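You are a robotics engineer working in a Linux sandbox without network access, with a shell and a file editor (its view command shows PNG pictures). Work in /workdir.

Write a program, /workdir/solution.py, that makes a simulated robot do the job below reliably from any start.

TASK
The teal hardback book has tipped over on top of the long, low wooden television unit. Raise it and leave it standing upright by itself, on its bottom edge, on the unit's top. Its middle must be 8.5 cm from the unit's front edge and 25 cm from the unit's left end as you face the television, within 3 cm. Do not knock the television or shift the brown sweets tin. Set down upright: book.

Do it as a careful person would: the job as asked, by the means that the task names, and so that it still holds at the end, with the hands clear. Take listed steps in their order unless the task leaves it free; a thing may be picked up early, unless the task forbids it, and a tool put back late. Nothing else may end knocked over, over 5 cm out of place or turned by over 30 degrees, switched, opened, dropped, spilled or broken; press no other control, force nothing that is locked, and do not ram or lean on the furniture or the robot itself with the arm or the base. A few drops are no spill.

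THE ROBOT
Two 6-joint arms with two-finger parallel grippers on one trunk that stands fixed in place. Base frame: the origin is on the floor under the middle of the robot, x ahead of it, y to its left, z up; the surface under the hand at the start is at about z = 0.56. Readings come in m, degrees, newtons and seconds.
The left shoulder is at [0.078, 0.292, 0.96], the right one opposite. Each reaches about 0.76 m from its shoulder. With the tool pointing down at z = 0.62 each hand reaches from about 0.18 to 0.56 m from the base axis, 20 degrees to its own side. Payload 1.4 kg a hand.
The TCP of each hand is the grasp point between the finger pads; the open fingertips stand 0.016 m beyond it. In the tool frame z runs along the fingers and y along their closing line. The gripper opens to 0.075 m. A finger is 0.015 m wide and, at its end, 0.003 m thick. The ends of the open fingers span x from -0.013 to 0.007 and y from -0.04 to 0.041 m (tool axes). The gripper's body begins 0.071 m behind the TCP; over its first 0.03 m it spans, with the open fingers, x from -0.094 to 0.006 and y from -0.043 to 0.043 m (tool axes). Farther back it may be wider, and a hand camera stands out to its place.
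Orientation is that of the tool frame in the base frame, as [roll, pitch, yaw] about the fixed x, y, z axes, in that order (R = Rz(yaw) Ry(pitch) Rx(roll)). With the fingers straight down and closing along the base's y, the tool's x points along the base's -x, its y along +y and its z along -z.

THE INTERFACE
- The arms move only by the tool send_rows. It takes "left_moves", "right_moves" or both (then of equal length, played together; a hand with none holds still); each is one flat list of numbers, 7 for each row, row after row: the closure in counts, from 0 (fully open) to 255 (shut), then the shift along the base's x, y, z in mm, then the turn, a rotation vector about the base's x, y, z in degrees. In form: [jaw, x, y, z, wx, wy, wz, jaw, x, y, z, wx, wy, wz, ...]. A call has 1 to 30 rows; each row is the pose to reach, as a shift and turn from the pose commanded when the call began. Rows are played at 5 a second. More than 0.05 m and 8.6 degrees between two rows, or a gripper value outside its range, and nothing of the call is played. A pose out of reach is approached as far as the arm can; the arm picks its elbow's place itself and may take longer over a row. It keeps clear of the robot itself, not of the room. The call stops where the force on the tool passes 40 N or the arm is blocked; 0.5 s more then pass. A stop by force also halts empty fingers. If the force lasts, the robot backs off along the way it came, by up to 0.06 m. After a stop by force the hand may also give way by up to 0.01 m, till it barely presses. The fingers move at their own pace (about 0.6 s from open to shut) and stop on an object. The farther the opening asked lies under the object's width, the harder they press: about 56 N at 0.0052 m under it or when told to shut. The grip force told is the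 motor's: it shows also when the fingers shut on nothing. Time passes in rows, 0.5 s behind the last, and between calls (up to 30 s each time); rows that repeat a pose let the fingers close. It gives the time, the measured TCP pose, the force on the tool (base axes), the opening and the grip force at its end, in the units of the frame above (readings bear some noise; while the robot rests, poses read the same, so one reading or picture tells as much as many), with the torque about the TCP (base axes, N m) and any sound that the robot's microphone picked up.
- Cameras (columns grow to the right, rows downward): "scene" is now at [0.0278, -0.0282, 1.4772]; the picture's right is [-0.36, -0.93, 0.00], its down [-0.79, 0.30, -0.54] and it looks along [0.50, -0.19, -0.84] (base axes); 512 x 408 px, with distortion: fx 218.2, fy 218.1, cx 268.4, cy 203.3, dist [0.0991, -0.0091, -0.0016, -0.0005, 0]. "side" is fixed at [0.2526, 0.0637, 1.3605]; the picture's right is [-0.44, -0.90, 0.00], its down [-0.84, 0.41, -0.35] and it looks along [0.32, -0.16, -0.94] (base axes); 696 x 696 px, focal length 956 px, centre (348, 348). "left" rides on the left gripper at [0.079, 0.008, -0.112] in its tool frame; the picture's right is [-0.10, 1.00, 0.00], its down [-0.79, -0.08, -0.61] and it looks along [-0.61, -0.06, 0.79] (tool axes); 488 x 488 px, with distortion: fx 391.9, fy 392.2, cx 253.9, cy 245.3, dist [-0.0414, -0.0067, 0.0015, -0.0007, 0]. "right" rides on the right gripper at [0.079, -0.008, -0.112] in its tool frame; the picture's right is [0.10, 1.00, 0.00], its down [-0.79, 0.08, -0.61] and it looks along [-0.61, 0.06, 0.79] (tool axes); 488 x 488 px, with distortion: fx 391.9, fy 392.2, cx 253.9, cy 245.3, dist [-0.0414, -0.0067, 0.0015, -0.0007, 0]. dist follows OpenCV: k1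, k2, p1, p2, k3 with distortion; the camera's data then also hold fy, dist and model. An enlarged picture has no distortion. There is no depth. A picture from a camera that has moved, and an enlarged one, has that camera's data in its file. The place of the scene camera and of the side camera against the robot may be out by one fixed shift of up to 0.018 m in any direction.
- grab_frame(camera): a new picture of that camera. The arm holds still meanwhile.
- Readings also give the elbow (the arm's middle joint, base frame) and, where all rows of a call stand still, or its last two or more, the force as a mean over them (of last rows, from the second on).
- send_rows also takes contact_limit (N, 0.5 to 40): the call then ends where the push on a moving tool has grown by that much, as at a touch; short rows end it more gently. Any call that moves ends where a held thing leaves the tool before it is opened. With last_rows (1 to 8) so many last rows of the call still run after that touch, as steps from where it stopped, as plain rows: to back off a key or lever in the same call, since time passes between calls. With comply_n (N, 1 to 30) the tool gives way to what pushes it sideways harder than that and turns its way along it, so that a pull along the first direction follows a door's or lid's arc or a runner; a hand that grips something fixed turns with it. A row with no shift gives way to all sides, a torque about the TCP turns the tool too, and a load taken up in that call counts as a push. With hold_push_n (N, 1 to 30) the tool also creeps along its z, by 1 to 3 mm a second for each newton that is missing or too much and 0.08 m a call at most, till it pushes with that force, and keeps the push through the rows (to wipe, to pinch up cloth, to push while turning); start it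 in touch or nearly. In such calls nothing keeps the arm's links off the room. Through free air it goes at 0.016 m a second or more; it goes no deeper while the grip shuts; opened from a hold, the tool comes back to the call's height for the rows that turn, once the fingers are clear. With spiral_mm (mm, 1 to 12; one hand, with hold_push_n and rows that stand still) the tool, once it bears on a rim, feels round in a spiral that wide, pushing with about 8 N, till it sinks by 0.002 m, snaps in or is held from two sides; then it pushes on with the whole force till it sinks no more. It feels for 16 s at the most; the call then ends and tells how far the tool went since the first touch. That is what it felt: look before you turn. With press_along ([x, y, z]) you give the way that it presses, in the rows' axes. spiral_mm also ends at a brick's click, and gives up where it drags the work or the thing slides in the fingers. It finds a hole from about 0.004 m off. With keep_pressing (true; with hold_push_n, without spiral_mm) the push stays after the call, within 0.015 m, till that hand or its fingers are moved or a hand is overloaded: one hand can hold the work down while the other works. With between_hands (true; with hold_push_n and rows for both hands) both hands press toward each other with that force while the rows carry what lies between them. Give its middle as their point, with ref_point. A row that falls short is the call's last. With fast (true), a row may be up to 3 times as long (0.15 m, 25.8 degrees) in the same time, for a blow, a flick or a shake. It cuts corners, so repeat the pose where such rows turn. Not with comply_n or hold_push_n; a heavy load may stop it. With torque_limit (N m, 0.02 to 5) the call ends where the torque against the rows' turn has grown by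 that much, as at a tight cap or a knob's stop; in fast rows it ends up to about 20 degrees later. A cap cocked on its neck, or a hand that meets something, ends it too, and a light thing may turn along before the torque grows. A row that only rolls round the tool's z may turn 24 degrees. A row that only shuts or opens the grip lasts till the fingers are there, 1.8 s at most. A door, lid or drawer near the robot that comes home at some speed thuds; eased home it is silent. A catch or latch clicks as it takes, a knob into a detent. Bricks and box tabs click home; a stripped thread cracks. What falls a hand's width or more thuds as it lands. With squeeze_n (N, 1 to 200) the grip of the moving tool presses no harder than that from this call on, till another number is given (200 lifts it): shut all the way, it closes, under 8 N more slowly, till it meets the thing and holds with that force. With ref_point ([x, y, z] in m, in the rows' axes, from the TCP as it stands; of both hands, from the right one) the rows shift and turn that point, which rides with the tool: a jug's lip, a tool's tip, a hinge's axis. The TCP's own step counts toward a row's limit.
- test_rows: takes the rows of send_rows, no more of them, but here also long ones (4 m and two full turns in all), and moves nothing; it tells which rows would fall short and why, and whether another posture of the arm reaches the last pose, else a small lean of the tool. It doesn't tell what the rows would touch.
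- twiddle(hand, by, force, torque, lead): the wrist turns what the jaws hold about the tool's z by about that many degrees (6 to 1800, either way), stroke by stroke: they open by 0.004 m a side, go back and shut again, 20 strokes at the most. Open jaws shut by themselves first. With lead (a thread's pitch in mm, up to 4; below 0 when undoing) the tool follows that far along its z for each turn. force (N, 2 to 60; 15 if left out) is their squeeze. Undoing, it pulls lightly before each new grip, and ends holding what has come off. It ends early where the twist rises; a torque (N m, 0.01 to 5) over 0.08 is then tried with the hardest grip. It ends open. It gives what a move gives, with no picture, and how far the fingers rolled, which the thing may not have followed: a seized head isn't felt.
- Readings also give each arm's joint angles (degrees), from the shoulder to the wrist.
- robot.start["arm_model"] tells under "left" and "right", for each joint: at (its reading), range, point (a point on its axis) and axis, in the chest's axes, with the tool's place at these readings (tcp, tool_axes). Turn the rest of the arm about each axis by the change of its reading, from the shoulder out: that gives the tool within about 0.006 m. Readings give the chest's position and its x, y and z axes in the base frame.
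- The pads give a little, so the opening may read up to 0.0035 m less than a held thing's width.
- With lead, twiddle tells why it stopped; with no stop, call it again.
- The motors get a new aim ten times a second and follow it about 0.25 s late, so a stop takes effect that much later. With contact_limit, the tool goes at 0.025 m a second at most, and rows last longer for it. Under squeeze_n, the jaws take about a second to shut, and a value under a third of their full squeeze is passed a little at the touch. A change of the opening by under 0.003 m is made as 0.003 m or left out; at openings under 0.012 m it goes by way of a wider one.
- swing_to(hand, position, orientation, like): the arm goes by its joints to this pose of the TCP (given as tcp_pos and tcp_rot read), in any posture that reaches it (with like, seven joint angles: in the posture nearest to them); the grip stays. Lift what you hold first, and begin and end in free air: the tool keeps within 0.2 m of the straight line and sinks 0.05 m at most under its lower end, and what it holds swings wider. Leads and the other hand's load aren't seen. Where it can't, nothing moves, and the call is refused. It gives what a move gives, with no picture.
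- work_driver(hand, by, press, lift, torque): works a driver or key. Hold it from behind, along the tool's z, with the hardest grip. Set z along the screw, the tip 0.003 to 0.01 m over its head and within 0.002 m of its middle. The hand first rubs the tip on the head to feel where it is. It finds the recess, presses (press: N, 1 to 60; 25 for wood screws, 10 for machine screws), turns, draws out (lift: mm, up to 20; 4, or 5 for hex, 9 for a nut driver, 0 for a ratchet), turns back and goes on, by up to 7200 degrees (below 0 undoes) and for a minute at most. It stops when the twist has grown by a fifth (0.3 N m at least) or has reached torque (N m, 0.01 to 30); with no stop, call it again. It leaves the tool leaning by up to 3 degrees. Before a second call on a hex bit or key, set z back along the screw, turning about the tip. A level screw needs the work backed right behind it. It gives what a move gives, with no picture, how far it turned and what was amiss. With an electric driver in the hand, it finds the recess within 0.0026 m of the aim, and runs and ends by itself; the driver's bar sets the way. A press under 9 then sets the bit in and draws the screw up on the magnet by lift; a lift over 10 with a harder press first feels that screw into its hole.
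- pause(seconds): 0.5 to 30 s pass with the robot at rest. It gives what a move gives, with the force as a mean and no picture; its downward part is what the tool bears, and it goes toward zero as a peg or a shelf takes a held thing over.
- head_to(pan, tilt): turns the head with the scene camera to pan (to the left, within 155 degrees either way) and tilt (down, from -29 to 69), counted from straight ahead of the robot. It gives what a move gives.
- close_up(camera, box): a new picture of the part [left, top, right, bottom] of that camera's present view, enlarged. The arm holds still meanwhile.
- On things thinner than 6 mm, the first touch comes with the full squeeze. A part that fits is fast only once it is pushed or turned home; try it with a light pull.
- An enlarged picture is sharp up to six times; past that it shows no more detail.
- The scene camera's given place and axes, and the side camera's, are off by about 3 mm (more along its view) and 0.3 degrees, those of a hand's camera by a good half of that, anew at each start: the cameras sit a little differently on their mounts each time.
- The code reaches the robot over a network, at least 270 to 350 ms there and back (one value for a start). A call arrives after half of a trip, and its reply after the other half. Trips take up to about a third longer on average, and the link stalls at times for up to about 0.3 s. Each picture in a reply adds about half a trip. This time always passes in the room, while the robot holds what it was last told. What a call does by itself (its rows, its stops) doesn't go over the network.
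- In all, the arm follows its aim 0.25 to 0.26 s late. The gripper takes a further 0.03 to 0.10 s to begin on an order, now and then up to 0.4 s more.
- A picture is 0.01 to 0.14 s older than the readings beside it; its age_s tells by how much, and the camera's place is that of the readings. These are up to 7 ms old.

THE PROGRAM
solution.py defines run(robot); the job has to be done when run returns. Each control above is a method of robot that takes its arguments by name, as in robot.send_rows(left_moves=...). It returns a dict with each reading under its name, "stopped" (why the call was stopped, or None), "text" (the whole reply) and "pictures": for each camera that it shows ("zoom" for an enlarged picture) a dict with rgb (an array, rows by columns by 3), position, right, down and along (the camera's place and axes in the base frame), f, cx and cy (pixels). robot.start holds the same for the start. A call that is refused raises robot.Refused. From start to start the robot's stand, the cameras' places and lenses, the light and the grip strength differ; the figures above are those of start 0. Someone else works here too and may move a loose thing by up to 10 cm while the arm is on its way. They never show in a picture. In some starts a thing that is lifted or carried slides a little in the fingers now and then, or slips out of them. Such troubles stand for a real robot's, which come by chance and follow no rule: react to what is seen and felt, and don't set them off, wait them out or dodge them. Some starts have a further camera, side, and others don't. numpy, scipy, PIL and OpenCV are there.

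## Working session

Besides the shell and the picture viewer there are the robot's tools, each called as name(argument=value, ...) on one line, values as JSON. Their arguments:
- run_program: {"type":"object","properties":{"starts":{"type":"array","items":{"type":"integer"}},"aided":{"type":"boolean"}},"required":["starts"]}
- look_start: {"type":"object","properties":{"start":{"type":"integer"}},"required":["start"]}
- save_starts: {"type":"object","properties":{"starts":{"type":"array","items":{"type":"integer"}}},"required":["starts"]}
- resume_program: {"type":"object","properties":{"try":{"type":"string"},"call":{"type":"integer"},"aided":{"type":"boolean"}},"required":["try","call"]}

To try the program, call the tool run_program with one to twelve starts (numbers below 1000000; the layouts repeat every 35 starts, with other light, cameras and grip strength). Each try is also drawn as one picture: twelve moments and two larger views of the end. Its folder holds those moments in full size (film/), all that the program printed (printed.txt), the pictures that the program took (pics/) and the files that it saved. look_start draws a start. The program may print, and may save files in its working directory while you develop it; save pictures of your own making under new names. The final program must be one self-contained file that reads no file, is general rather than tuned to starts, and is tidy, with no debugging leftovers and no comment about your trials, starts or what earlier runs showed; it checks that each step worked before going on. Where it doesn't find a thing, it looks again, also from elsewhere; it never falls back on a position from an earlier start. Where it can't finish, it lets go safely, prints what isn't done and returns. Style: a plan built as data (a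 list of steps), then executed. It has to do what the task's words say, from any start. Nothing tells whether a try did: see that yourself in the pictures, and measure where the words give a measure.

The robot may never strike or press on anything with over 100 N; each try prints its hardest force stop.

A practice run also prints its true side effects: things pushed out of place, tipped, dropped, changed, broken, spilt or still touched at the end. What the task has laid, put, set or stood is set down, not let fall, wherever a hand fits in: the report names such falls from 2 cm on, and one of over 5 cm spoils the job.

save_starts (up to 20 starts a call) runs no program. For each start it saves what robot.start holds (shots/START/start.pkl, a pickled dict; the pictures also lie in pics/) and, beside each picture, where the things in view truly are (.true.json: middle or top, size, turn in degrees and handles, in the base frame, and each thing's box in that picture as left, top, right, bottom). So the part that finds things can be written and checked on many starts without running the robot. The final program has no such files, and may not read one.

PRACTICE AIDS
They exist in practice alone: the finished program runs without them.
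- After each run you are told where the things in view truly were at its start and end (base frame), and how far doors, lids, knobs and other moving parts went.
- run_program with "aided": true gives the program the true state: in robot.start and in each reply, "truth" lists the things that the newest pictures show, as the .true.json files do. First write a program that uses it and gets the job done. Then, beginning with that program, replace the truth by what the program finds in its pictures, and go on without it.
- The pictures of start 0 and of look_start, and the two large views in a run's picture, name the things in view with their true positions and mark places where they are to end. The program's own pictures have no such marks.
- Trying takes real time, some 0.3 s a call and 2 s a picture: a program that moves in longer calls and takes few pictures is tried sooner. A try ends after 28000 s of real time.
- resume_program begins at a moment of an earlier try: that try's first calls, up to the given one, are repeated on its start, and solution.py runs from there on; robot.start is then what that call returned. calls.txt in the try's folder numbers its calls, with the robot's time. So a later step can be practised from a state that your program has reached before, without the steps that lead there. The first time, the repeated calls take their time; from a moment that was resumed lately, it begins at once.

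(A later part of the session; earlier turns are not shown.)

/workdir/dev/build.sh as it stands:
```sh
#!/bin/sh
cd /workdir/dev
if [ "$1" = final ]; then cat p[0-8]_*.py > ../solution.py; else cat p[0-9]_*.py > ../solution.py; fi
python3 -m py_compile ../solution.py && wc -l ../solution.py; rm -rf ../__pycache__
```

```bash
cd /workdir/dev && cat p4_plan.py p5_motion.py
```

```text
# ---------------------------------------------------------------- choosing the grasp

DEPTH, RUN_IN, HOVER = 0.02, 0.055, 0.025     # the TCP past the book's edge; the way in; the height before setting down


@dataclass
class Grasp:
    hand: str
    held: np.ndarray       # the tool in the book's axes while it holds the book
    entry: np.ndarray      # the same with open jaws round the book, which may be askew to them
    yaw: float             # how the book is to stand at its place
    lean: float            # how far it leans as it is set down, to spare the arm's reach
    cost: float

    def outside(self):
        return nudged(self.entry, RUN_IN * Y)


def holds():
    """Ways to hold the book by its top edge: along the edge, at a slant within its plane, either way round."""
    found = []
    for x, slant, way in itertools.product(np.arange(-0.05, 0.051, 0.01), range(-60, 61, 5), (1, -1)):
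        z = turn(slant * Z) @ -Y
        found.append(pose(np.c_[np.cross(way * Z, z), way * Z, z], [x, HALF[1] - DEPTH, 0]))
    return np.array(found)


def tight(margin, wanted):
    """A cost for too little of a margin: nothing from the wanted value on, and out of the question at none."""
    return np.where(margin > 0, 20 * np.maximum(1 - margin / wanted, 0) ** 2, np.inf)


def leaning(book, lean):
    """The upright book tipped on its bottom edge; towards its front cover for a positive angle."""
    edge = pose(position=[0, -HALF[1], np.sign(lean) * HALF[2]])
    return book @ edge @ pose(turn(lean * X)) @ inverse(edge)


def placed(room, yaw, lean):
    """The upright book, a little to the near side of its place where the arm is short of reach."""
    return room.standing(yaw) @ pose(position=np.clip(lean / 2000, -0.01, 0.01) * Z)


def on_its_foot(book, lean, height):
    """Where a leaning book comes to stand when it is tipped upright on its bottom edge."""
    edge = np.array([0, -HALF[1], np.sign(lean) * HALF[2]])
    width = unit(book[:3, 0] * [1, 1, 0])
    upright = np.c_[width, Z, np.cross(width, Z)]
    return pose(upright, [*carry(book, edge)[:2], height] - upright @ edge)


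def cage(skew):
    """The opening that leaves a little play round a book that is askew to the fingers."""
    skew = np.radians(np.abs(skew))
    return 2 * HALF[2] / np.cos(skew) + (DEPTH + 0.016) * np.tan(skew) + 0.005


def letting_go(book, lean, held):
    """The tool at the upright book, still slanted as it was when the book leant."""
    tools = book @ held
    tools[..., :3, :3] = (leaning(book, lean) @ held)[..., :3, :3]
    return tools


def placing_costs(hand, room, eye, ways):
    """For each way to hold the book: the least cost of standing it at its place, and the yaw and lean for that."""
    best = np.tile([np.inf, 0, 0], (len(ways), 1))
    for yaw, lean in itertools.product(range(0, 360, 10), range(0, 25, 4)):
        book = room.standing(yaw)
        lean *= np.sign((shoulder(hand) - book[:3, 3]) @ book[:3, 2])
        book = placed(room, yaw, lean)
        hovering, last = nudged(leaning(book, lean), HOVER * Z), letting_go(book, lean, ways)
        skin = carry(book, BOOK_SKIN)
        q, margin = joints_for(hand, hovering @ ways)
        for tools in (last, last @ pose(position=-RUN_IN * Z)):
            margin = np.minimum(margin, joints_for(hand, tools)[1])
        cost = (tight(margin - 2, 13) + abs(lean) / 4 + (lean / 7) ** 2
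                + tight(room.local(skin)[:, 1].min() + 0.01, 0.035)
                + tight(clearance(room.solids()[2:] + room.shunned(), skin).min(), 0.035)
                + tight(abs(unit(eye - book[:3, 3]) @ book[:3, 2]), 0.45))
        for i in np.flatnonzero(cost < np.minimum(best[:, 0], 70)):
            _, middles, radii = chain(hand, q[i])
            cost[i] += tight(clearance(room.shunned(), middles[0]) - radii - 0.015, 0.04).max()
            cost[i] += 25 * hidden(eye, carry(hovering, BOOK_SKIN[::5]), middles[0], radii).mean() ** 2
            if cost[i] < best[i, 0]:
                best[i] = cost[i], yaw, lean
    return best.T


def jaw_room(entries, book, room):
    """The best shift of each entry across the book, and the room that the open fingers then have."""
    shifts = np.arange(-0.016, 0.0161, 0.002)
    fingers = carry_all(entries, FINGERS)
    solids, cover = room.solids(), box(np.eye(4), -HALF, HALF + [0, 0.004, 0])
    spare = np.array([np.minimum(distance(cover, fingers + shift * Z).min(1),
                                 clearance(solids, carry(book, fingers + shift * Z)).min(1) + 0.003) for shift in shifts])
    return shifts[spare.argmax(0)], spare.max(0)


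def entry_costs(hand, entries, book, room):
    """Centre each entry in the room that its fingers have, and tell the cost of how tight that is."""
    shift, spare = jaw_room(entries, book, room)
    entries[:, 2, 3] += shift
    q = joints_for(hand, book @ entries)[0]
    _, middles, radii = chain(hand, q)
    return (tight(spare - 0.002, 0.011) + tight(arm_clearance(hand, q, room.shunned()).min(1) - 0.01, 0.04)
            + tight((clearance(room.solids(), middles) - radii).min(1) + 0.008, 0.016))


def best_grasp(book, room, placings):
    """The best grasp with which an arm both gets at the book and can stand it at its place, or None."""
    ways = holds()
    skews = np.array([[pitch, 0, roll] for pitch in range(-30, 31, 5) for roll in range(-30, 31, 5)
                      if np.hypot(pitch, roll) < 33])
    way, skew = np.repeat(np.arange(len(ways)), len(skews)), np.tile(skews, (len(ways), 1))
    entries = ways[way]
    entries[:, :3, :3] = entries[:, :3, :3] @ turn(skew)
    best, least = None, 150
    for hand, (placing, yaws, leans) in placings.items():
        margin = np.minimum(joints_for(hand, book @ entries)[1],
                            joints_for(hand, book @ pose(position=RUN_IN * Y) @ entries)[1])
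        cost = (placing[way] + tight(margin - 1, 12) + (np.linalg.norm(skew, axis=1) / 7) ** 2
                + (ways[way, 0, 3] / 0.025) ** 2)
        for batch in np.array_split(np.argsort(cost), 80):
            if cost[batch[0]] >= least:
                break
            centred = entries[batch]
            total = cost[batch] + entry_costs(hand, centred, book, room)
            if total.min() < least:
                i, least = way[batch[total.argmin()]], total.min()
                best = Grasp(hand, ways[i], centred[total.argmin()], yaws[i], leans[i], least)
    return best


# ---------------------------------------------------------------- sliding a flat book to where it can be grasped

OVERHANG, BRINK = 0.066, 0.035      # how far the book is to pass the seam, and how far inside it the fingertips stop
PRESS, DRAG = 22.0, 9.5             # the fingertips' push on the cover and along it, in N


def slide_for(book, room, placings):
    """The shift that brings the book's top edge out over the front of the unit, where it is best grasped."""
    local = inverse(room.frame) @ book
    out = max(-OVERHANG - carry(local, CORNERS)[:, 1].min() - 0.06 * abs(local[0, 1]), 0.04 - local[1, 3])
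    skin, things = carry(book, BOOK_SKIN), room.solids()[2:] + room.shunned()
    best, least = None, np.inf
    for along in (0, 0.045, 0.09, -0.045):
        shift = room.frame[:3, :3] @ [along, out, 0]
        passing = [clearance(things, skin + share * shift).min() for share in np.linspace(0, 1, 9)]
        if min(passing) > min(passing[0] - 0.002, 0.015):
            grasp = best_grasp(nudged(book, shift), room, placings)
            if grasp and grasp.cost + 100 * abs(along) < least:
                best, least = shift, grasp.cost + 100 * abs(along)
    return best


def best_stroke(book, room, shift):
    """The hand and the pose with which shut fingertips on the cover draw the book along, or None."""
    spots = carry(book, list(itertools.product((-0.045, -0.02, 0, 0.02, 0.045), np.arange(-0.08, 0.081, 0.02),
                                               [np.sign(book[2, 2]) * HALF[2]])))
    shares = np.clip((room.local(spots)[:, 1] - BRINK - 0.02) / max(-shift @ room.frame[:3, 1], 1e-3), 0, 1)
    askew = np.abs((spots - book[:3, 3]) @ np.cross(Z, unit(shift)))
    stances = list(itertools.product(range(0, 360, 15), (135, 145, 155, 165, 175), range(-120, 121, 30)))
    rotations = Rotation.from_euler("ZYZ", stances, degrees=True).as_matrix()
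    spot, stance = np.repeat(np.arange(len(spots)), len(stances)), np.tile(np.arange(len(stances)), len(spots))
    tools = np.tile(np.eye(4), (len(spot), 1, 1))
    tools[:, :3, :3], tools[:, :3, 3] = rotations[stance], spots[spot] - rotations[stance] @ TIP
    ends = tools.copy()
    ends[:, :3, 3] += shares[spot, None] * shift
    below = room.solids() + [box(book, -HALF, HALF)]
    best, least = None, 100
    for hand in ("left", "right"):
        q, margin = joints_for(hand, tools)
        cost = (tight(np.minimum(margin, joints_for(hand, ends)[1]) - 4, 20) + tight(shares[spot] - 0.15, 0.85)
                + (askew[spot] / 0.02) ** 2 + 40 * (1 + tools[:, 2, 2]))
        for batch in np.array_split(np.argsort(cost), 40):
            if cost[batch[0]] >= least:
                break
            _, middles, radii = chain(hand, q[batch])
            total = (cost[batch] + tight((clearance(room.shunned(), middles) - radii).min(1) - 0.015, 0.05)
                     + tight((clearance(below, middles) - radii).min(1) - 0.005, 0.02))
            if total.min() < least:
                i, least = batch[total.argmin()], total.min()
                best = hand, tools[i]
    return best


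# ---------------------------------------------------------------- moving and looking

FOLDED, RAISED = [-20, 120, 65, 90], [-15, 65, -10, 90]      # the second to fifth joints, in degrees
FREE, LADEN, GENTLE = 0.022, 0.012, 0.006                    # metres a row
LIGHT, FIRM = 16, 200                                        # limits of the jaws' squeeze, in N
MOST_LEAD = 0.215                                            # how far the command may lead the tool, in m
NEAR, WIDE = 0.2, 0.42                                       # half the width of an enlargement, in focal lengths


class Arm:
    """One arm. Its joints are soft, so the pose that it is told is kept apart from the pose that it reads."""

    def __init__(self, robot, hand):
        self.robot, self.hand = robot, hand
        self.force, self.point = np.zeros(3), TIP      # the force that it is to exert, and with which point of the tool
        self.read(robot.start)
        self.told = self.goal = self.q
        self.trim, self.opening, self.squeeze = np.zeros(6), OPENING, FIRM
        self.trail = []                                # the moves that retrace() undoes

    def read(self, reply):
        q = np.delete(reply[self.hand + "_joint angles"], 2)
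        self.q = q - FLEX * torques(self.hand, q, self.point, self.force)[0]
        self.tool = chain(self.hand, self.q)[0][0]
        self.width = reply[self.hand + "_gripper_width"]

    def play(self, rows):
        """Send rows of six joint angles and an opening."""
        for part in np.split(rows, range(30, len(rows), 30)):
            start, *tools = chain(self.hand, np.vstack([self.told, part[:, :6]]))[0]
            moves = [[np.clip(255 * (1 - opening / OPENING), 0, 255), *(1000 * gap(start, tool)[0]), *gap(start, tool)[1]]
                     for tool, opening in zip(tools, part[:, 6])]
            reply = self.robot.send_rows(**{self.hand + "_moves": np.ravel(moves).tolist()}, squeeze_n=self.squeeze)
            if reply["stopped"]:
                self.force, self.trim = np.zeros(3), np.zeros(6)
                self.read(reply)
                self.told = self.goal = self.q
                raise Trouble(f"the {self.hand} arm was {reply['stopped']}")
            self.read(reply)
            self.told, self.opening = part[-1, :6], part[-1, 6]

    def glide(self, table, pace):
        """Pass through such rows at an even pace, easing in and out."""
        table = np.vstack([[*self.told, self.opening], table])
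        self.trail.append((table, pace, self.squeeze))
        tools = chain(self.hand, table[:, :6])[0]
        strides = np.max([*np.transpose([apart(a, b) for a, b in zip(tools, tools[1:])]) / [[1], [220]],
                          np.abs(np.diff(table[:, :6], axis=0)).max(1) / 220], axis=0) / pace
        along = np.r_[0, np.cumsum(strides + 1e-3)]
        count = int(along[-1]) + 3
        speeds = np.minimum(np.minimum(np.arange(count), np.arange(count)[::-1]) + 1, 3)
        self.play(np.array([np.interp(along[-1] * np.cumsum(speeds) / speeds.sum(), along, column) for column in table.T]).T)

    def follow(self, path, pace, force=None, openings=None):
        """Go through a path of joint angles, allowing for their give and friction; the force changes evenly on the way."""
        path = np.atleast_2d(path)
        forces = np.linspace(self.force, self.force if force is None else force, len(path) + 1)[1:]
        sag = (GIVE + FLEX) * torques(self.hand, path, self.point, forces)
        lead = FRICTION * np.clip(np.diff(np.vstack([self.q, path]), axis=0) / 0.1, -1, 1)
        openings = np.broadcast_to(self.opening if openings is None else openings, len(path))
        self.goal, self.force = path[-1], forces[-1]
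        self.glide(np.c_[np.clip(path + sag + lead + self.trim, LOW, HIGH), openings], pace)

    def retrace(self):
        """Go back along the trail, for as long as the jaws have the book between them."""
        for table, pace, squeeze in self.trail[::-1]:
            if self.width > HALF[2]:
                self.squeeze = squeeze
                self.glide(table[::-1], pace)

    def within_means(self, force):
        """The force, lessened if the command would have to lead the tool so far that the arm counts as blocked."""
        sag = GIVE * torques(self.hand, self.q, self.point, force)[0]
        return force * min(1, MOST_LEAD / apart(*chain(self.hand, [self.q, self.q + sag])[0])[0])

    def settle(self, times=3):
        """Tell the joints to go on by what they fall short."""
        for _ in range(times):
            shift, spin = apart(chain(self.hand, self.goal)[0][0], self.tool)
            if shift < 0.0025 and spin < 0.8:
                return
            self.learn()
            self.follow(self.goal, GENTLE)

    def learn(self):
        self.trim = np.clip(self.trim + 0.8 * (self.goal - self.q), -4, 4)

    def travel(self, path, pace=FREE):
        """A long move from free air, after which the last posture's trim no longer holds."""
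        self.trim = np.zeros(6)
        if not self.force.any() and np.abs(self.told - self.q).max() > 3:
            self.told = self.q      # a stop has shifted the robot's own record of the command
        self.follow(path, pace)

    def reach(self, tools):
        """The joint angles for tool poses that have to be within reach."""
        q, margin = joints_for(self.hand, np.array(tools))
        if np.min(margin) < -3:
            raise Trouble(f"the {self.hand} arm doesn't reach that far")
        return np.clip(q, LOW, HIGH)

    def line(self, tool, pace=GENTLE, force=None):
        """Move the tool straight to a pose."""
        shift, spin = gap(self.tool, tool)
        self.follow(self.reach([nudged(self.tool, k * shift, k * spin) for k in np.linspace(0, 1, 9)[1:]]), pace, force)

    def grip(self, opening, squeeze=FIRM):
        self.squeeze = squeeze
        self.play(np.tile([*self.told, opening], (6, 1)))

    def parked(self, joints=RAISED):
        """The posture in which the arm is out of the head's view."""
        return np.array([24, *joints, 24])


class Head:
    """The head's camera, whose given place is put right by what a hand's camera sees."""

    def __init__(self, robot):
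        self.robot, self.shift = robot, np.zeros(3)
        self.gains = self.view = None

    def turn_to(self, pan, tilt):
        self.robot.head_to(pan=float(np.clip(pan, -150, 150)), tilt=float(np.clip(tilt, 0, 68)))
        picture = self.robot.grab_frame(camera="scene")["pictures"]["scene"]
        self.gains = grey_gains(picture["rgb"])
        self.view = View(picture, self.gains, self.shift)

    def aim_at(self, point):
        x, y, z = point - self.view.position
        self.turn_to(np.degrees(np.arctan2(y, x)), np.degrees(np.arctan2(-z, np.hypot(x, y))))

    def enlarge(self, point, size):
        half = size * self.view.f * np.array([1, 0.8])
        middle = np.clip(self.view.project(point), half, self.view.rgb.shape[1::-1] - half)
        reply = self.robot.close_up(camera="scene", box=[int(edge) for edge in (*(middle - half), *(middle + half))])
        return View(reply["pictures"]["zoom"], self.gains, self.shift)

    def teal_spot(self):
        """Where the largest teal patch in view lies at about the top's height, or None."""
        parts = BookPicture(self.view).parts
        if parts and parts[0].sum() > 60:
            return self.view.at_height(pixels_of(parts[0]).mean(0), TOP_HEIGHT + 0.06)
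        return None
```

```bash
cd /workdir/dev && cat p6_job.py p9_debug.py
```

```text
# ---------------------------------------------------------------- the steps

class Job:
    """The steps of the job, and what is known between them."""

    def __init__(self, robot):
        self.robot, self.head = robot, Head(robot)
        self.arms = {hand: Arm(robot, hand) for hand in ("left", "right")}
        self.room = self.book = self.arm = self.grasp = self.touch = self.slide = None
        self.twist = np.zeros(3)      # how far the working hand is truly turned from its reading
        self.in_hand = None           # the book in the tool's axes, while it is held

    def fold_arms(self):
        for arm in self.arms.values():
            arm.travel([arm.parked(FOLDED), arm.parked()])
            if np.abs(arm.q - arm.parked()).max() > 8:
                raise Trouble(f"the {arm.hand} arm didn't fold")

    def survey(self):
        """Find the book, the unit, the television and the tin, turning the head until they show."""
        reason = "no teal book is in view"
        for pan, tilt in ((0, 50), (-50, 50), (50, 50), (0, 65), (-100, 50), (100, 50)):
            self.head.turn_to(pan, tilt)
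            spot = self.head.teal_spot()
            if spot is None:
                continue
            self.head.aim_at(spot)
            try:
                return self.measure(spot)
            except Trouble as trouble:
                reason = trouble
        raise Trouble(reason)

    def measure(self, spot):
        picture = BookPicture(self.head.enlarge(spot, NEAR))
        height, slack = (self.room.frame[2, 3], 0.004) if self.room else (TOP_HEIGHT, 0.012)
        book = find_book(picture, height, slack)
        if not picture.shows(book):
            raise Trouble("what is teal there doesn't look like the book on the unit")
        if self.room is None:
            wide = self.head.enlarge(spot, WIDE)
            frame, depth = find_unit(wide, lowest(book), book[:3, 3])
            self.room = Room(frame, depth, find_television(wide, frame), None)
        x, y, _ = self.room.local(book[:3, 3])
        if x < 0 or not 0 < y < self.room.depth:
            raise Trouble("the book isn't on the unit")
        self.book, self.room.tin = book, find_tin(picture, book, self.room.frame, self.room.depth)

    def off_place(self):
        """How far the book's middle is from its place; infinite unless it stands on its bottom edge."""
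        if angle(self.book[:3, 1], Z) > 4:
            return np.inf
        return np.linalg.norm(self.room.local(self.book[:3, 3])[:2] - PLACE)

    def choose_plan(self):
        """The steps that come next for the book as it lies now."""
        placings = {hand: placing_costs(hand, self.room, self.head.view.position, holds()) for hand in self.arms}
        self.grasp, self.twist = best_grasp(self.book, self.room, placings), np.zeros(3)
        if self.grasp:
            self.arm = self.arms[self.grasp.hand]
            return STAND_UP
        shift = slide_for(self.book, self.room, placings) if abs(self.book[2, 2]) > 0.99 else None
        stroke = None if shift is None else best_stroke(self.book, self.room, shift)
        if stroke is None:
            raise Trouble("no finger gets behind the book, and it can't be slid to the edge")
        self.arm, self.touch, self.slide = self.arms[stroke[0]], stroke[1], shift
        return SLIDE_OUT

    def find_again(self, guess):
        """Find the book that rests on the top near this pose."""
        picture = BookPicture(self.head.enlarge(guess[:3, 3], NEAR))
        height = self.room.frame[2, 3]
        starts = [nudged(guess, shift) for shift in 0.02 * np.array([0 * X, X, -X, Y, -Y])]
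        book = best_fit(picture, starts, lambda T: np.r_[resting(height, 0.002)(T), near(guess, 0.03, 5)(T)], 0.025)
        if not picture.shows(book, 0.45):
            raise Trouble("the book doesn't show by the fingers")
        self.book = book

    def go_over_cover(self):
        arm = self.arm
        path = free_path(arm.hand, arm.goal, arm.reach(nudged(self.touch, 0.04 * Z)), self.room, self.book)
        if path is None:
            raise Trouble("there is no free way to the book")
        arm.grip(0)
        arm.travel(path)
        self.check_unmoved()

    def draw_out(self):
        """Press the fingertips on the cover and draw the book along, as long as they have the top under them."""
        arm, way, start = self.arm, unit(self.slide), self.book[:3, 3]
        arm.point = TIP
        arm.line(self.touch)
        push = arm.within_means(DRAG * way - PRESS * Z)
        for share in (0.4, 0.8):
            arm.line(arm.tool, LADEN, share * push * Z)
        aim, moved = arm.tool, 0
        for _ in range(6):
            tip = carry(arm.tool, TIP)
            stride = min(0.045, np.linalg.norm(self.slide) - moved, self.room.local(tip)[1] - BRINK,
                         (HALF - np.abs(carry(inverse(self.book), tip)))[:2].min() - 0.01)
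            if stride < 0.005:
                break
            aim = nudged(aim, stride * way + (arm.tool[2, 3] - aim[2, 3]) * Z)
            arm.line(aim, LADEN, push)
            self.find_again(nudged(self.book, 0.8 * stride * way))
            moved = (self.book[:3, 3] - start) @ way
        if moved < 0.005:
            raise Trouble("the book doesn't follow the fingertips")

    def at_book(self, tool):
        """The reading at which the tool truly has this pose in the book's axes."""
        return nudged(self.book @ tool, spin=-self.twist)

    def check_unmoved(self):
        picture = BookPicture(self.head.enlarge(self.book[:3, 3], NEAR))
        if not picture.shows(self.book, 0.4):
            raise Trouble("the book is no longer where it was")

    def sight(self, shift, spin):
        """Fit the book in the hand's camera, which tells where the hand truly is to within `shift` and `spin`."""
        tool = self.arm.tool
        photo = self.robot.grab_frame(camera=self.arm.hand)["pictures"][self.arm.hand]
        picture = BookPicture(View(photo, grey_gains(photo["rgb"][-110:])), hollows=1)
        believed = nudged(tool, spin=self.twist)
        truly = lambda seen: self.book @ inverse(seen) @ tool
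        prior = lambda seen: near(believed, shift, spin)(truly(seen))
        seen = best_fit(picture, [tool @ inverse(believed) @ self.book], prior, 2.5 * shift)
        if picture.support(seen)[0] < 0.3:
            raise Trouble("the hand's camera doesn't see the book where it should be")
        offset, self.twist = gap(tool, truly(seen))
        self.head.shift = self.head.shift - offset
        self.book, self.room = nudged(self.book, -offset), self.room.shifted(-offset)

    def approach(self):
        """Go to where the hand's camera sees a cover, and from there to just outside the book's edge."""
        arm, outside = self.arm, self.grasp.outside()
        side = np.sign((shoulder(arm.hand) - self.book[:3, 3]) @ self.book[:3, 2])
        views = [self.book @ nudged(outside, [0.03 * outside[0, 0], 0.025, side * off]) for off in (0.07, 0.045, -0.06, 0)]
        for q, margin in zip(*joints_for(arm.hand, np.array(views))):
            roomy = margin > 0 and arm_clearance(arm.hand, q, self.room.solids() + self.room.shunned()).min() > 0.025
            path = free_path(arm.hand, arm.goal, q, self.room, self.book) if roomy else None
            if path is not None:
                break
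        else:
            raise Trouble("there is no free way to the book")
        arm.travel(path)
        self.check_unmoved()
        self.sight(0.015, 4)
        arm.line(self.at_book(nudged(outside, 0.012 * Y)), LADEN)
        self.sight(0.005, 1.5)
        arm.line(self.at_book(outside))
        arm.settle()

    def enter(self):
        self.check_unmoved()
        self.arm.line(self.at_book(self.grasp.entry))
        self.arm.settle(2)
        if apart(self.at_book(self.grasp.entry), self.arm.tool)[0] > 0.012:
            raise Trouble("the fingers didn't get round the book")

    def check_held(self):
        if not 0.8 < self.arm.width / (2 * HALF[2]) < 1.2:
            raise Trouble("the book isn't between the fingers")

    def take(self):
        """Shut lightly, tip the book on its far corner till it is square to the jaws, and only then grip hard."""
        arm, grasp = self.arm, self.grasp
        self.in_hand = inverse(nudged(grasp.held, spin=-self.twist @ self.book[:3, :3]))
        corners = carry(self.book, CORNERS)
        pivot = CORNERS[np.argmin(corners[:, 2] - 0.1 * np.linalg.norm(corners - arm.tool[:3, 3], axis=1))]
        square = self.book @ grasp.entry @ inverse(grasp.held)
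        square = nudged(square, carry(self.book, pivot) - carry(square, pivot))
        square = nudged(square, max(self.room.frame[2, 3] - lowest(square), 0) * Z)
        arm.point = self.in_hand[:3, 3]
        arm.trail = []
        arm.grip(0, LIGHT)
        arm.line(square @ inverse(self.in_hand), force=WEIGHT / 2 * Z)
        arm.grip(0)
        self.check_held()

    def watch(self, height_slack=np.inf):
        """Find the held book with the head's camera; this also follows any slide in the fingers."""
        self.check_held()
        guess = self.arm.tool @ self.in_hand
        picture = BookPicture(self.head.enlarge(guess[:3, 3], NEAR))
        prior = lambda T: np.r_[near(guess, 0.015, 8)(T), resting(self.room.frame[2, 3], height_slack)(T)]
        starts = [self.arm.tool @ pose(turn(swing * Y), aside * Y) @ self.in_hand
                  for swing in (0, 25, -25) for aside in (0, 0.02, -0.02)]
        book = best_fit(picture, starts, prior, 0.025)
        if not picture.shows(book, 0.45):
            raise Trouble("the book doesn't show in the hand")
        self.book, self.in_hand = book, inverse(self.arm.tool) @ book
        self.arm.point = self.in_hand[:3, 3]

    def lift(self):
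        """Raise the book straight up till it is clear of the top and the tin."""
        for _ in range(4):
            self.watch()
            room_under = lambda rise: clearance(self.room.solids(), carry(self.book, BOOK_SKIN) + rise * Z).min()
            if room_under(0) > 0.012:
                return
            rise = next(rise for rise in np.arange(0, 0.2, 0.004) if room_under(rise) > 0.024)
            self.arm.line(nudged(self.arm.tool, rise * Z), force=WEIGHT * Z)
            self.arm.settle(1)
        raise Trouble("the book doesn't come clear of the top")

    def over_place(self, height):
        return nudged(leaning(placed(self.room, self.grasp.yaw, self.grasp.lean), self.grasp.lean), height * Z)

    def carry_over(self):
        """Turn the book upright on the way to its place."""
        arm, grasp = self.arm, self.grasp
        (cost,), (grasp.yaw,), (grasp.lean,) = placing_costs(arm.hand, self.room, self.head.view.position,
                                                             inverse(self.in_hand)[None])
        if not np.isfinite(cost):
            raise Trouble("the book's place is out of reach with this hold")
        path = carrying_path(arm.hand, arm.goal, arm.reach(self.over_place(HOVER) @ inverse(self.in_hand)),
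                             self.room, self.in_hand)
        if path is None:
            raise Trouble("there is no free way for the book")
        arm.travel(path, LADEN)

    def steer(self, book, shift, spin, times):
        """Look and correct till the held book has this pose."""
        for _ in range(times):
            self.watch()
            off = apart(self.book, book)
            if off[0] < shift and off[1] < spin:
                return True
            self.arm.learn()
            self.arm.line(book @ inverse(self.in_hand))
        return False

    def land(self, tool):
        """Lower the book till the top bears it; tell how far from its place it would then come to stand."""
        arm, grasp = self.arm, self.grasp
        arm.line(tool)
        arm.line(nudged(tool, -0.003 * Z), force=0 * Z)
        if arm.tool[2, 3] < tool[2, 3] - 0.022:
            raise Trouble("the book doesn't come down on the top")
        self.watch(height_slack=0.002)
        return gap(on_its_foot(self.book, grasp.lean, self.room.frame[2, 3]), placed(self.room, grasp.yaw, grasp.lean))[0]

    def set_down(self):
        """Set the book on its bottom edge, and again if it lands off its place."""
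        arm = self.arm
        self.steer(self.over_place(HOVER), 0.006, 2, 4)
        tool = self.over_place(0) @ inverse(self.in_hand)
        miss = self.land(tool)
        for _ in range(2):
            raised = np.array([nudged(tool, HOVER * Z), nudged(tool, HOVER * Z + miss)])
            if np.linalg.norm(miss) < 0.008 or joints_for(arm.hand, raised)[1].min() < 0:
                break
            arm.line(raised[0], force=WEIGHT * Z)
            arm.line(raised[1])
            tool = nudged(tool, miss)
            miss = self.land(tool)
        arm.trim = np.zeros(6)

    def let_go(self):
        """Loosen the jaws to a cage, guide the book upright on its bottom edge, and open."""
        arm, lean = self.arm, self.grasp.lean
        upright = on_its_foot(self.book, lean, self.room.frame[2, 3])
        held = inverse(self.book) @ arm.tool
        skews = np.linspace(0, lean, 9)
        tools = [pose(arm.tool[:3, :3], (leaning(upright, lean - skew) @ held)[:3, 3]) for skew in skews]
        arm.follow(arm.reach(tools), GENTLE, openings=cage(skews))
        arm.settle(1)
        for _ in range(4):
            self.find_again(upright)
            if angle(self.book[:3, 1], Z) < 2.5:
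                break
            back = 2 * HALF[1] * (Z - self.book[:3, 1]) * [0.9, 0.9, 0]
            arm.learn()
            arm.line(nudged(arm.tool, back))
        else:
            raise Trouble("the book doesn't come upright")
        arm.grip(OPENING)
        self.in_hand = None

    def withdraw(self):
        arm = self.arm
        back = 0.05 * Z if arm.opening == 0 else -RUN_IN * arm.tool[:3, 2]
        arm.trim = np.zeros(6)
        arm.line(arm.tool, force=0 * Z)
        arm.line(nudged(arm.tool, back), LADEN)
        path = free_path(arm.hand, arm.goal, arm.parked(), self.room, self.book)
        if path is None:
            raise Trouble("there is no free way back")
        arm.travel(path)
        arm.grip(OPENING)
        self.arm = None

    def break_off(self):
        """After a step has failed: lay a book that is still held back where it was taken, let go and withdraw."""
        if self.in_hand is not None:
            with suppress(Trouble):
                self.arm.retrace()
            self.arm.force, self.in_hand = np.zeros(3), None
            self.arm.grip(OPENING)
        if self.arm is not None:
            self.withdraw()


TRIES = 10
BEGIN = [("fold the arms out of the view", Job.fold_arms)]
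LOOK = [("find the book and the furniture", Job.survey)]
SLIDE_OUT = [("bring the fingertips over the cover", Job.go_over_cover),
             ("draw the book over the front edge", Job.draw_out),
             ("withdraw the hand", Job.withdraw)]
STAND_UP = [("bring the hand to the book", Job.approach),
            ("put the fingers round the book", Job.enter),
            ("take hold of the book", Job.take),
            ("lift the book", Job.lift),
            ("carry the book over its place", Job.carry_over),
            ("set the book down", Job.set_down),
            ("let go of the book", Job.let_go),
            ("withdraw the hand", Job.withdraw)]


def execute(job, plan):
    """Run the plan's steps in turn; at the first that fails, say why and get the hand clear."""
    for name, step in plan:
        try:
            step(job)
        except (Trouble, job.robot.Refused) as trouble:
            print(f"Could not {name}: {trouble}.")
            job.break_off()
            return False
    return True


def run(robot):
    job = Job(robot)
    try:
        execute(job, BEGIN)
        for tries_left in range(TRIES, -1, -1):
            if not execute(job, LOOK):
                break
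            if job.off_place() < 0.8 * TOLERANCE:
                print(f"The book stands upright, {100 * job.off_place():.1f} cm from its place.")
                return
            if tries_left:
                execute(job, job.choose_plan())
    except (Trouble, robot.Refused) as trouble:
        print(f"Could not go on: {trouble}.")
    print("Not done: the book is not known to stand upright at its place.")


# ================================================================ development only
import pickle, time, warnings
warnings.simplefilter("ignore")
np.set_printoptions(precision=1, suppress=True, linewidth=200)
_LOG = []
_TRACE = []
_print = print
def _say(*a): _TRACE.append(" ".join(map(str, a)))
def print(*a): _print(*a); _say("PRINT", *a)
_state = {"job": None, "step": "", "truth": None}
def _rel(job, T):
    if job.room is None or T is None: return ""
    b = inverse(job.room.frame) @ T
    return "c%s up%s yaw%.0f low%.1f" % (b[:3, 3] * 1000, np.degrees(np.arcsin(np.clip(b[2, :3], -1, 1))), np.degrees(np.arctan2(b[1, 0], b[0, 0])), lowest(b) * 1000)
def _tr():
    t = _state["truth"] or {}
    b, n = t.get("book"), t.get("sweets tin")
    return (" TRUE %s yaw%s tilt%s z%s" % (b["centre"], b.get("yaw"), b.get("tilt"), b.get("foot_top_z")) if b else "") + (" tin %s" % n["centre"] if n else "")
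class _Spy:
    def __init__(self, robot): self._r = robot; self.start = robot.start; self.Refused = robot.Refused; self.n = 0
    def __getattr__(self, name):
        f = getattr(self._r, name)
        def g(**kw):
            r = f(**kw); self.n += 1; _state["reply"] = r
            if r.get("truth"): _state["truth"] = {t["name"]: t for t in r["truth"]}
            if r.get("stopped") or "short" in r.get("text", ""): _say("   !! call", self.n, name, r.get("stopped"), "|", r["text"][:300].replace("\n", " "))
            for k in r:
                if "sound" in k: _say("   !! sound", self.n, r[k])
            for cam, pic in (r.get("pictures") or {}).items():
                job = _state["job"]
                _LOG.append(dict(tag="%d %s" % (self.n, _state["step"]), cam=cam, pic=pic, n=self.n, truth=_state["truth"], shift=job.head.shift.copy() if job else 0, gains=job.head.gains if job else None, tool=job.arm.tool if job and job.arm else None))
            return r
        return g
_shows = BookPicture.shows
_support = BookPicture.support
def _sup(self, book):
    s = _support(self, book); _state["support"] = np.round(s, 2).tolist()
    if _LOG: _LOG[-1]["fit"] = book
    return s
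BookPicture.support = _sup
def _wrap(cls, name, after):
    f = getattr(cls, name)
    def g(self, *a, **k):
        try: return f(self, *a, **k)
        finally: after(self)
    setattr(cls, name, g)
def _moved(arm):
    s, w = gap(chain(arm.hand, arm.goal)[0][0], arm.tool)
    _say("     #%d %s q%s e%s mm%s deg%.1f w%.1f F%s R%s" % (arm.robot.n, arm.hand[0], arm.q, arm.q - arm.goal, s * 1000, np.linalg.norm(w), arm.width * 1000, arm.force, np.round(_state["reply"][arm.hand + "_contact_force"]).astype(int)))
_wrap(Arm, "follow", _moved); _wrap(Arm, "grip", _moved)
for _n in ("watch", "measure", "check_unmoved", "find_again"):
    _wrap(Job, _n, lambda job, _n=_n: _say("   #%d %s %s sup%s%s" % (job.robot.n, _n, _rel(job, job.book), _state.get("support"), _tr()) + (" held %s %s" % (inverse(job.in_hand)[:3, 3] * 1000, turn_of(inverse(job.grasp.held) @ inverse(job.in_hand))) if job.in_hand is not None else "")))
_wrap(Job, "sight", lambda job: _say("   #%d sight shift%s twist%s sup%s" % (job.robot.n, job.head.shift * 1000, job.twist, _state.get("support"))))
def _step(name, f):
    def g(job, *a):
        _state.update(job=job, step=f.__name__); t0 = time.process_time(); _say("*", name, "(call %d)" % job.robot.n)
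        try: return f(job, *a)
        finally:
            if f.__name__ == "survey" and job.room: _say("   room", job.room.frame[:3, 3] * 1000, "depth %.3f" % job.room.depth, "tv", job.room.screen * 1000, "tin", None if job.room.tin is None else job.room.tin.ravel() * 1000)
            if f.__name__ == "go_over_cover": _say("   stroke", job.arm.hand, carry(inverse(job.book), job.touch[:3, 3]) * 1000, "z", job.touch[:3, 2] @ job.room.frame[:3, :3] * 100, "shift", job.slide @ job.room.frame[:3, :3] * 1000)
            if f.__name__ in ("approach", "carry_over") and job.grasp:
                G = job.grasp; z = G.held[:3, 2]
                _say("   grasp %s at%s slant%.0f way%.0f skew%s shift%.0f yaw%.0f lean%.0f cost%.1f" % (G.hand, G.held[:3, 3] * 1000, np.degrees(np.arctan2(z[0], -z[1])), G.held[2, 1], turn_of(inverse(G.held) @ G.entry), G.entry[2, 3] * 1000, G.yaw, G.lean, G.cost))
    return g
for _P in (BEGIN, LOOK, SLIDE_OUT, STAND_UP): _P[:] = [(name, _step(name, f), *rest) for name, f, *rest in _P]
_run = run
def run(robot):
    try: _run(_Spy(robot))
    finally:
        for l in _LOG:
            l["pic"] = dict(l["pic"]); l["pic"]["rgb"] = cv2.imencode(".png", np.ascontiguousarray(l["pic"]["rgb"]))[1]
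        pickle.dump(_LOG, open("log.pkl", "wb")); open("trace.txt", "w").write("\n".join(_TRACE) + "\n")
```

```bash
cd /workdir/dev && ./build.sh && ls; ls ../runs | tail -30; ls ../runs/020_start8; cat lib.py res.py show.py; cat t7.py
```

```text
1409 ../solution.py
base0.py
build.sh
e1.py
e2.py
e3.py
e4.py
kin.py
lib.py
m1.png
m2.png
m3.png
mont.py
p0_head.py
p1_vision.py
p2_room.py
p3_arm.py
p4_plan.py
p5_motion.py
p6_job.py
p9_debug.py
res.py
sheet.py
show.py
t1.py
t10.py
t11.py
t12.py
t13.py
t14.py
t15.py
t16.py
t2.py
t3.py
t4.py
t5.py
t6.py
t7.py
t8.py
t9.py
table.py
viz.py
010_start24
010_start3
010_start4
010_start5
010_start6
011_start0
011_start12
011_start5
012_start12
013_start0
014_start12
015_start0
016_start0
017_start0
018_start12
019_start0
020_start10
020_start11
020_start13
020_start14
020_start15
020_start16
020_start17
020_start18
020_start19
020_start7
020_start8
020_start9
021_start8
022_start8
calls.txt
film.png
log.pkl
printed.txt
solution.py
trace.txt
import glob,pickle,time,sys,warnings
warnings.simplefilter('ignore')
exec(''.join(open(f).read() for f in sorted(glob.glob('/workdir/dev/p[0-8]_*.py'))))
import kin
np.set_printoptions(precision=3,suppress=True,linewidth=220)
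th=np.radians(18.5); _w=np.array([np.cos(th),0,-np.sin(th)]); _h=np.array([0,-1.,0]); BK=pose(np.c_[_w,_h,np.cross(_w,_h)],[.164,.111,.04])
def true_room(s):
    O,U=kin.unit_frame(s); F=pose(U,O-.01*U[:,1])
    return Room(F,.42,np.array([.395,.195]),np.array([[.03,.115],[.135,.195]])),F@BK
def describe(g,book,room):
    z=g.held[:3,2]; sk=turn_of(inverse(g.held)@g.entry)
    return f"{g.hand[0]} x{g.held[0,3]*1000:4.0f} slant{np.degrees(np.arctan2(z[0],-z[1])):4.0f} way{g.held[2,1]:3.0f} skew{sk[0]:4.0f}{sk[2]:4.0f} shift{g.entry[2,3]*1000:3.0f} room{jaw_room(g.entry[None],book,room)[1][0]*1000:3.0f} pick{min(joints_for(g.hand,book@g.entry)[1],joints_for(g.hand,book@g.outside())[1]):3.0f} yaw{g.yaw:4.0f} lean{g.lean:3.0f} place{joints_for(g.hand,letting_go(placed(room,g.yaw,g.lean),g.lean,g.held))[1]:3.0f} cost{g.cost:5.1f}"
def load(run):
    L=pickle.load(open(glob.glob(f'/workdir/runs/{run}*/log.pkl')[0],'rb'))
    for l in L: l['pic']['rgb']=cv2.imdecode(l['pic']['rgb'],1)
    return L
def view_of(l):
    return View(l['pic'],grey_gains(l['pic']['rgb'][-110:])) if l['cam'] in('left','right') else View(l['pic'],l['gains'],l['shift'])
EYE=np.array([.03,0,1.48])
def placings_for(room): return {h:placing_costs(h,room,EYE,holds()) for h in('left','right')}
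def flat(room,x,y,yaw=0,up=-1):
    return room.frame@pose(turn(yaw*Z)@(turn(180*X) if up<0 else turn(180*Z)),[x,y,HALF[2]])
"""true end error from the last TRUE entry of each trace"""
import sys,glob,re,numpy as np,kin
for pat in sys.argv[1:]:
  for d in sorted(glob.glob(f'/workdir/runs/{pat}*'),key=lambda d:(d.split('_')[0],int(d.split('start')[1]))):
    s=int(d.split('start')[1]); t=open(d+'/trace.txt').read()
    m=re.findall(r'TRUE \[(.*?)\] yaw\S+ tilt(\S+)',t)
    O,U=kin.unit_frame(s%35)
    e=((np.array(m[-1][0].split(','),float)-O)@U)[:2]-[.25,.085] if m else np.zeros(2)
    print(s,s%35,'err',np.round(e*1000),'%.0f'%(1000*np.linalg.norm(e)),'tilt',m and m[-1][1],'|',' / '.join(x[:110] for x in re.findall(r'PRINT (.*)',t)),'|',re.findall(r'grasp (\w).*lean(\S+) cost(\S+)',t)[-1:])
exec(open('/workdir/dev/lib.py').read())
import viz
from mont import mont
L=load(sys.argv[1]); sel=sys.argv[2] if len(sys.argv)>2 else 'all'; w=int(sys.argv[3]) if len(sys.argv)>3 else 390
if sel!='all':
    want=set()
    for part in sel.split(','):
        a,*b=part.split('-'); want|=set(range(int(a),int(b[0] if b else a)+1))
    L=[l for l in L if l['n'] in want]
else: L=[l for l in L if l['cam']!='scene']
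ims=[]
for l in L:
    bp=BookPicture(view_of(l)); im=viz.draw(bp,l.get('fit') if bp.parts else None,globals())
    im=cv2.resize(im,None,fx=w/im.shape[1],fy=w/im.shape[1],interpolation=cv2.INTER_AREA)
    cv2.putText(im,l['tag'],(3,14),0,.5,(0,255,255),1); ims.append(im)
mont(ims,'/workdir/dev/m1.png',min(len(L),2000//w),w)
exec(open('lib.py').read())
for s in map(int,sys.argv[1:]):
    room,book=true_room(s); t0=time.time()
    g=best_grasp(book,room,placings_for(room))
    print('%2d'%s,'%.1fs'%(time.time()-t0),g and describe(g,book,room))
```

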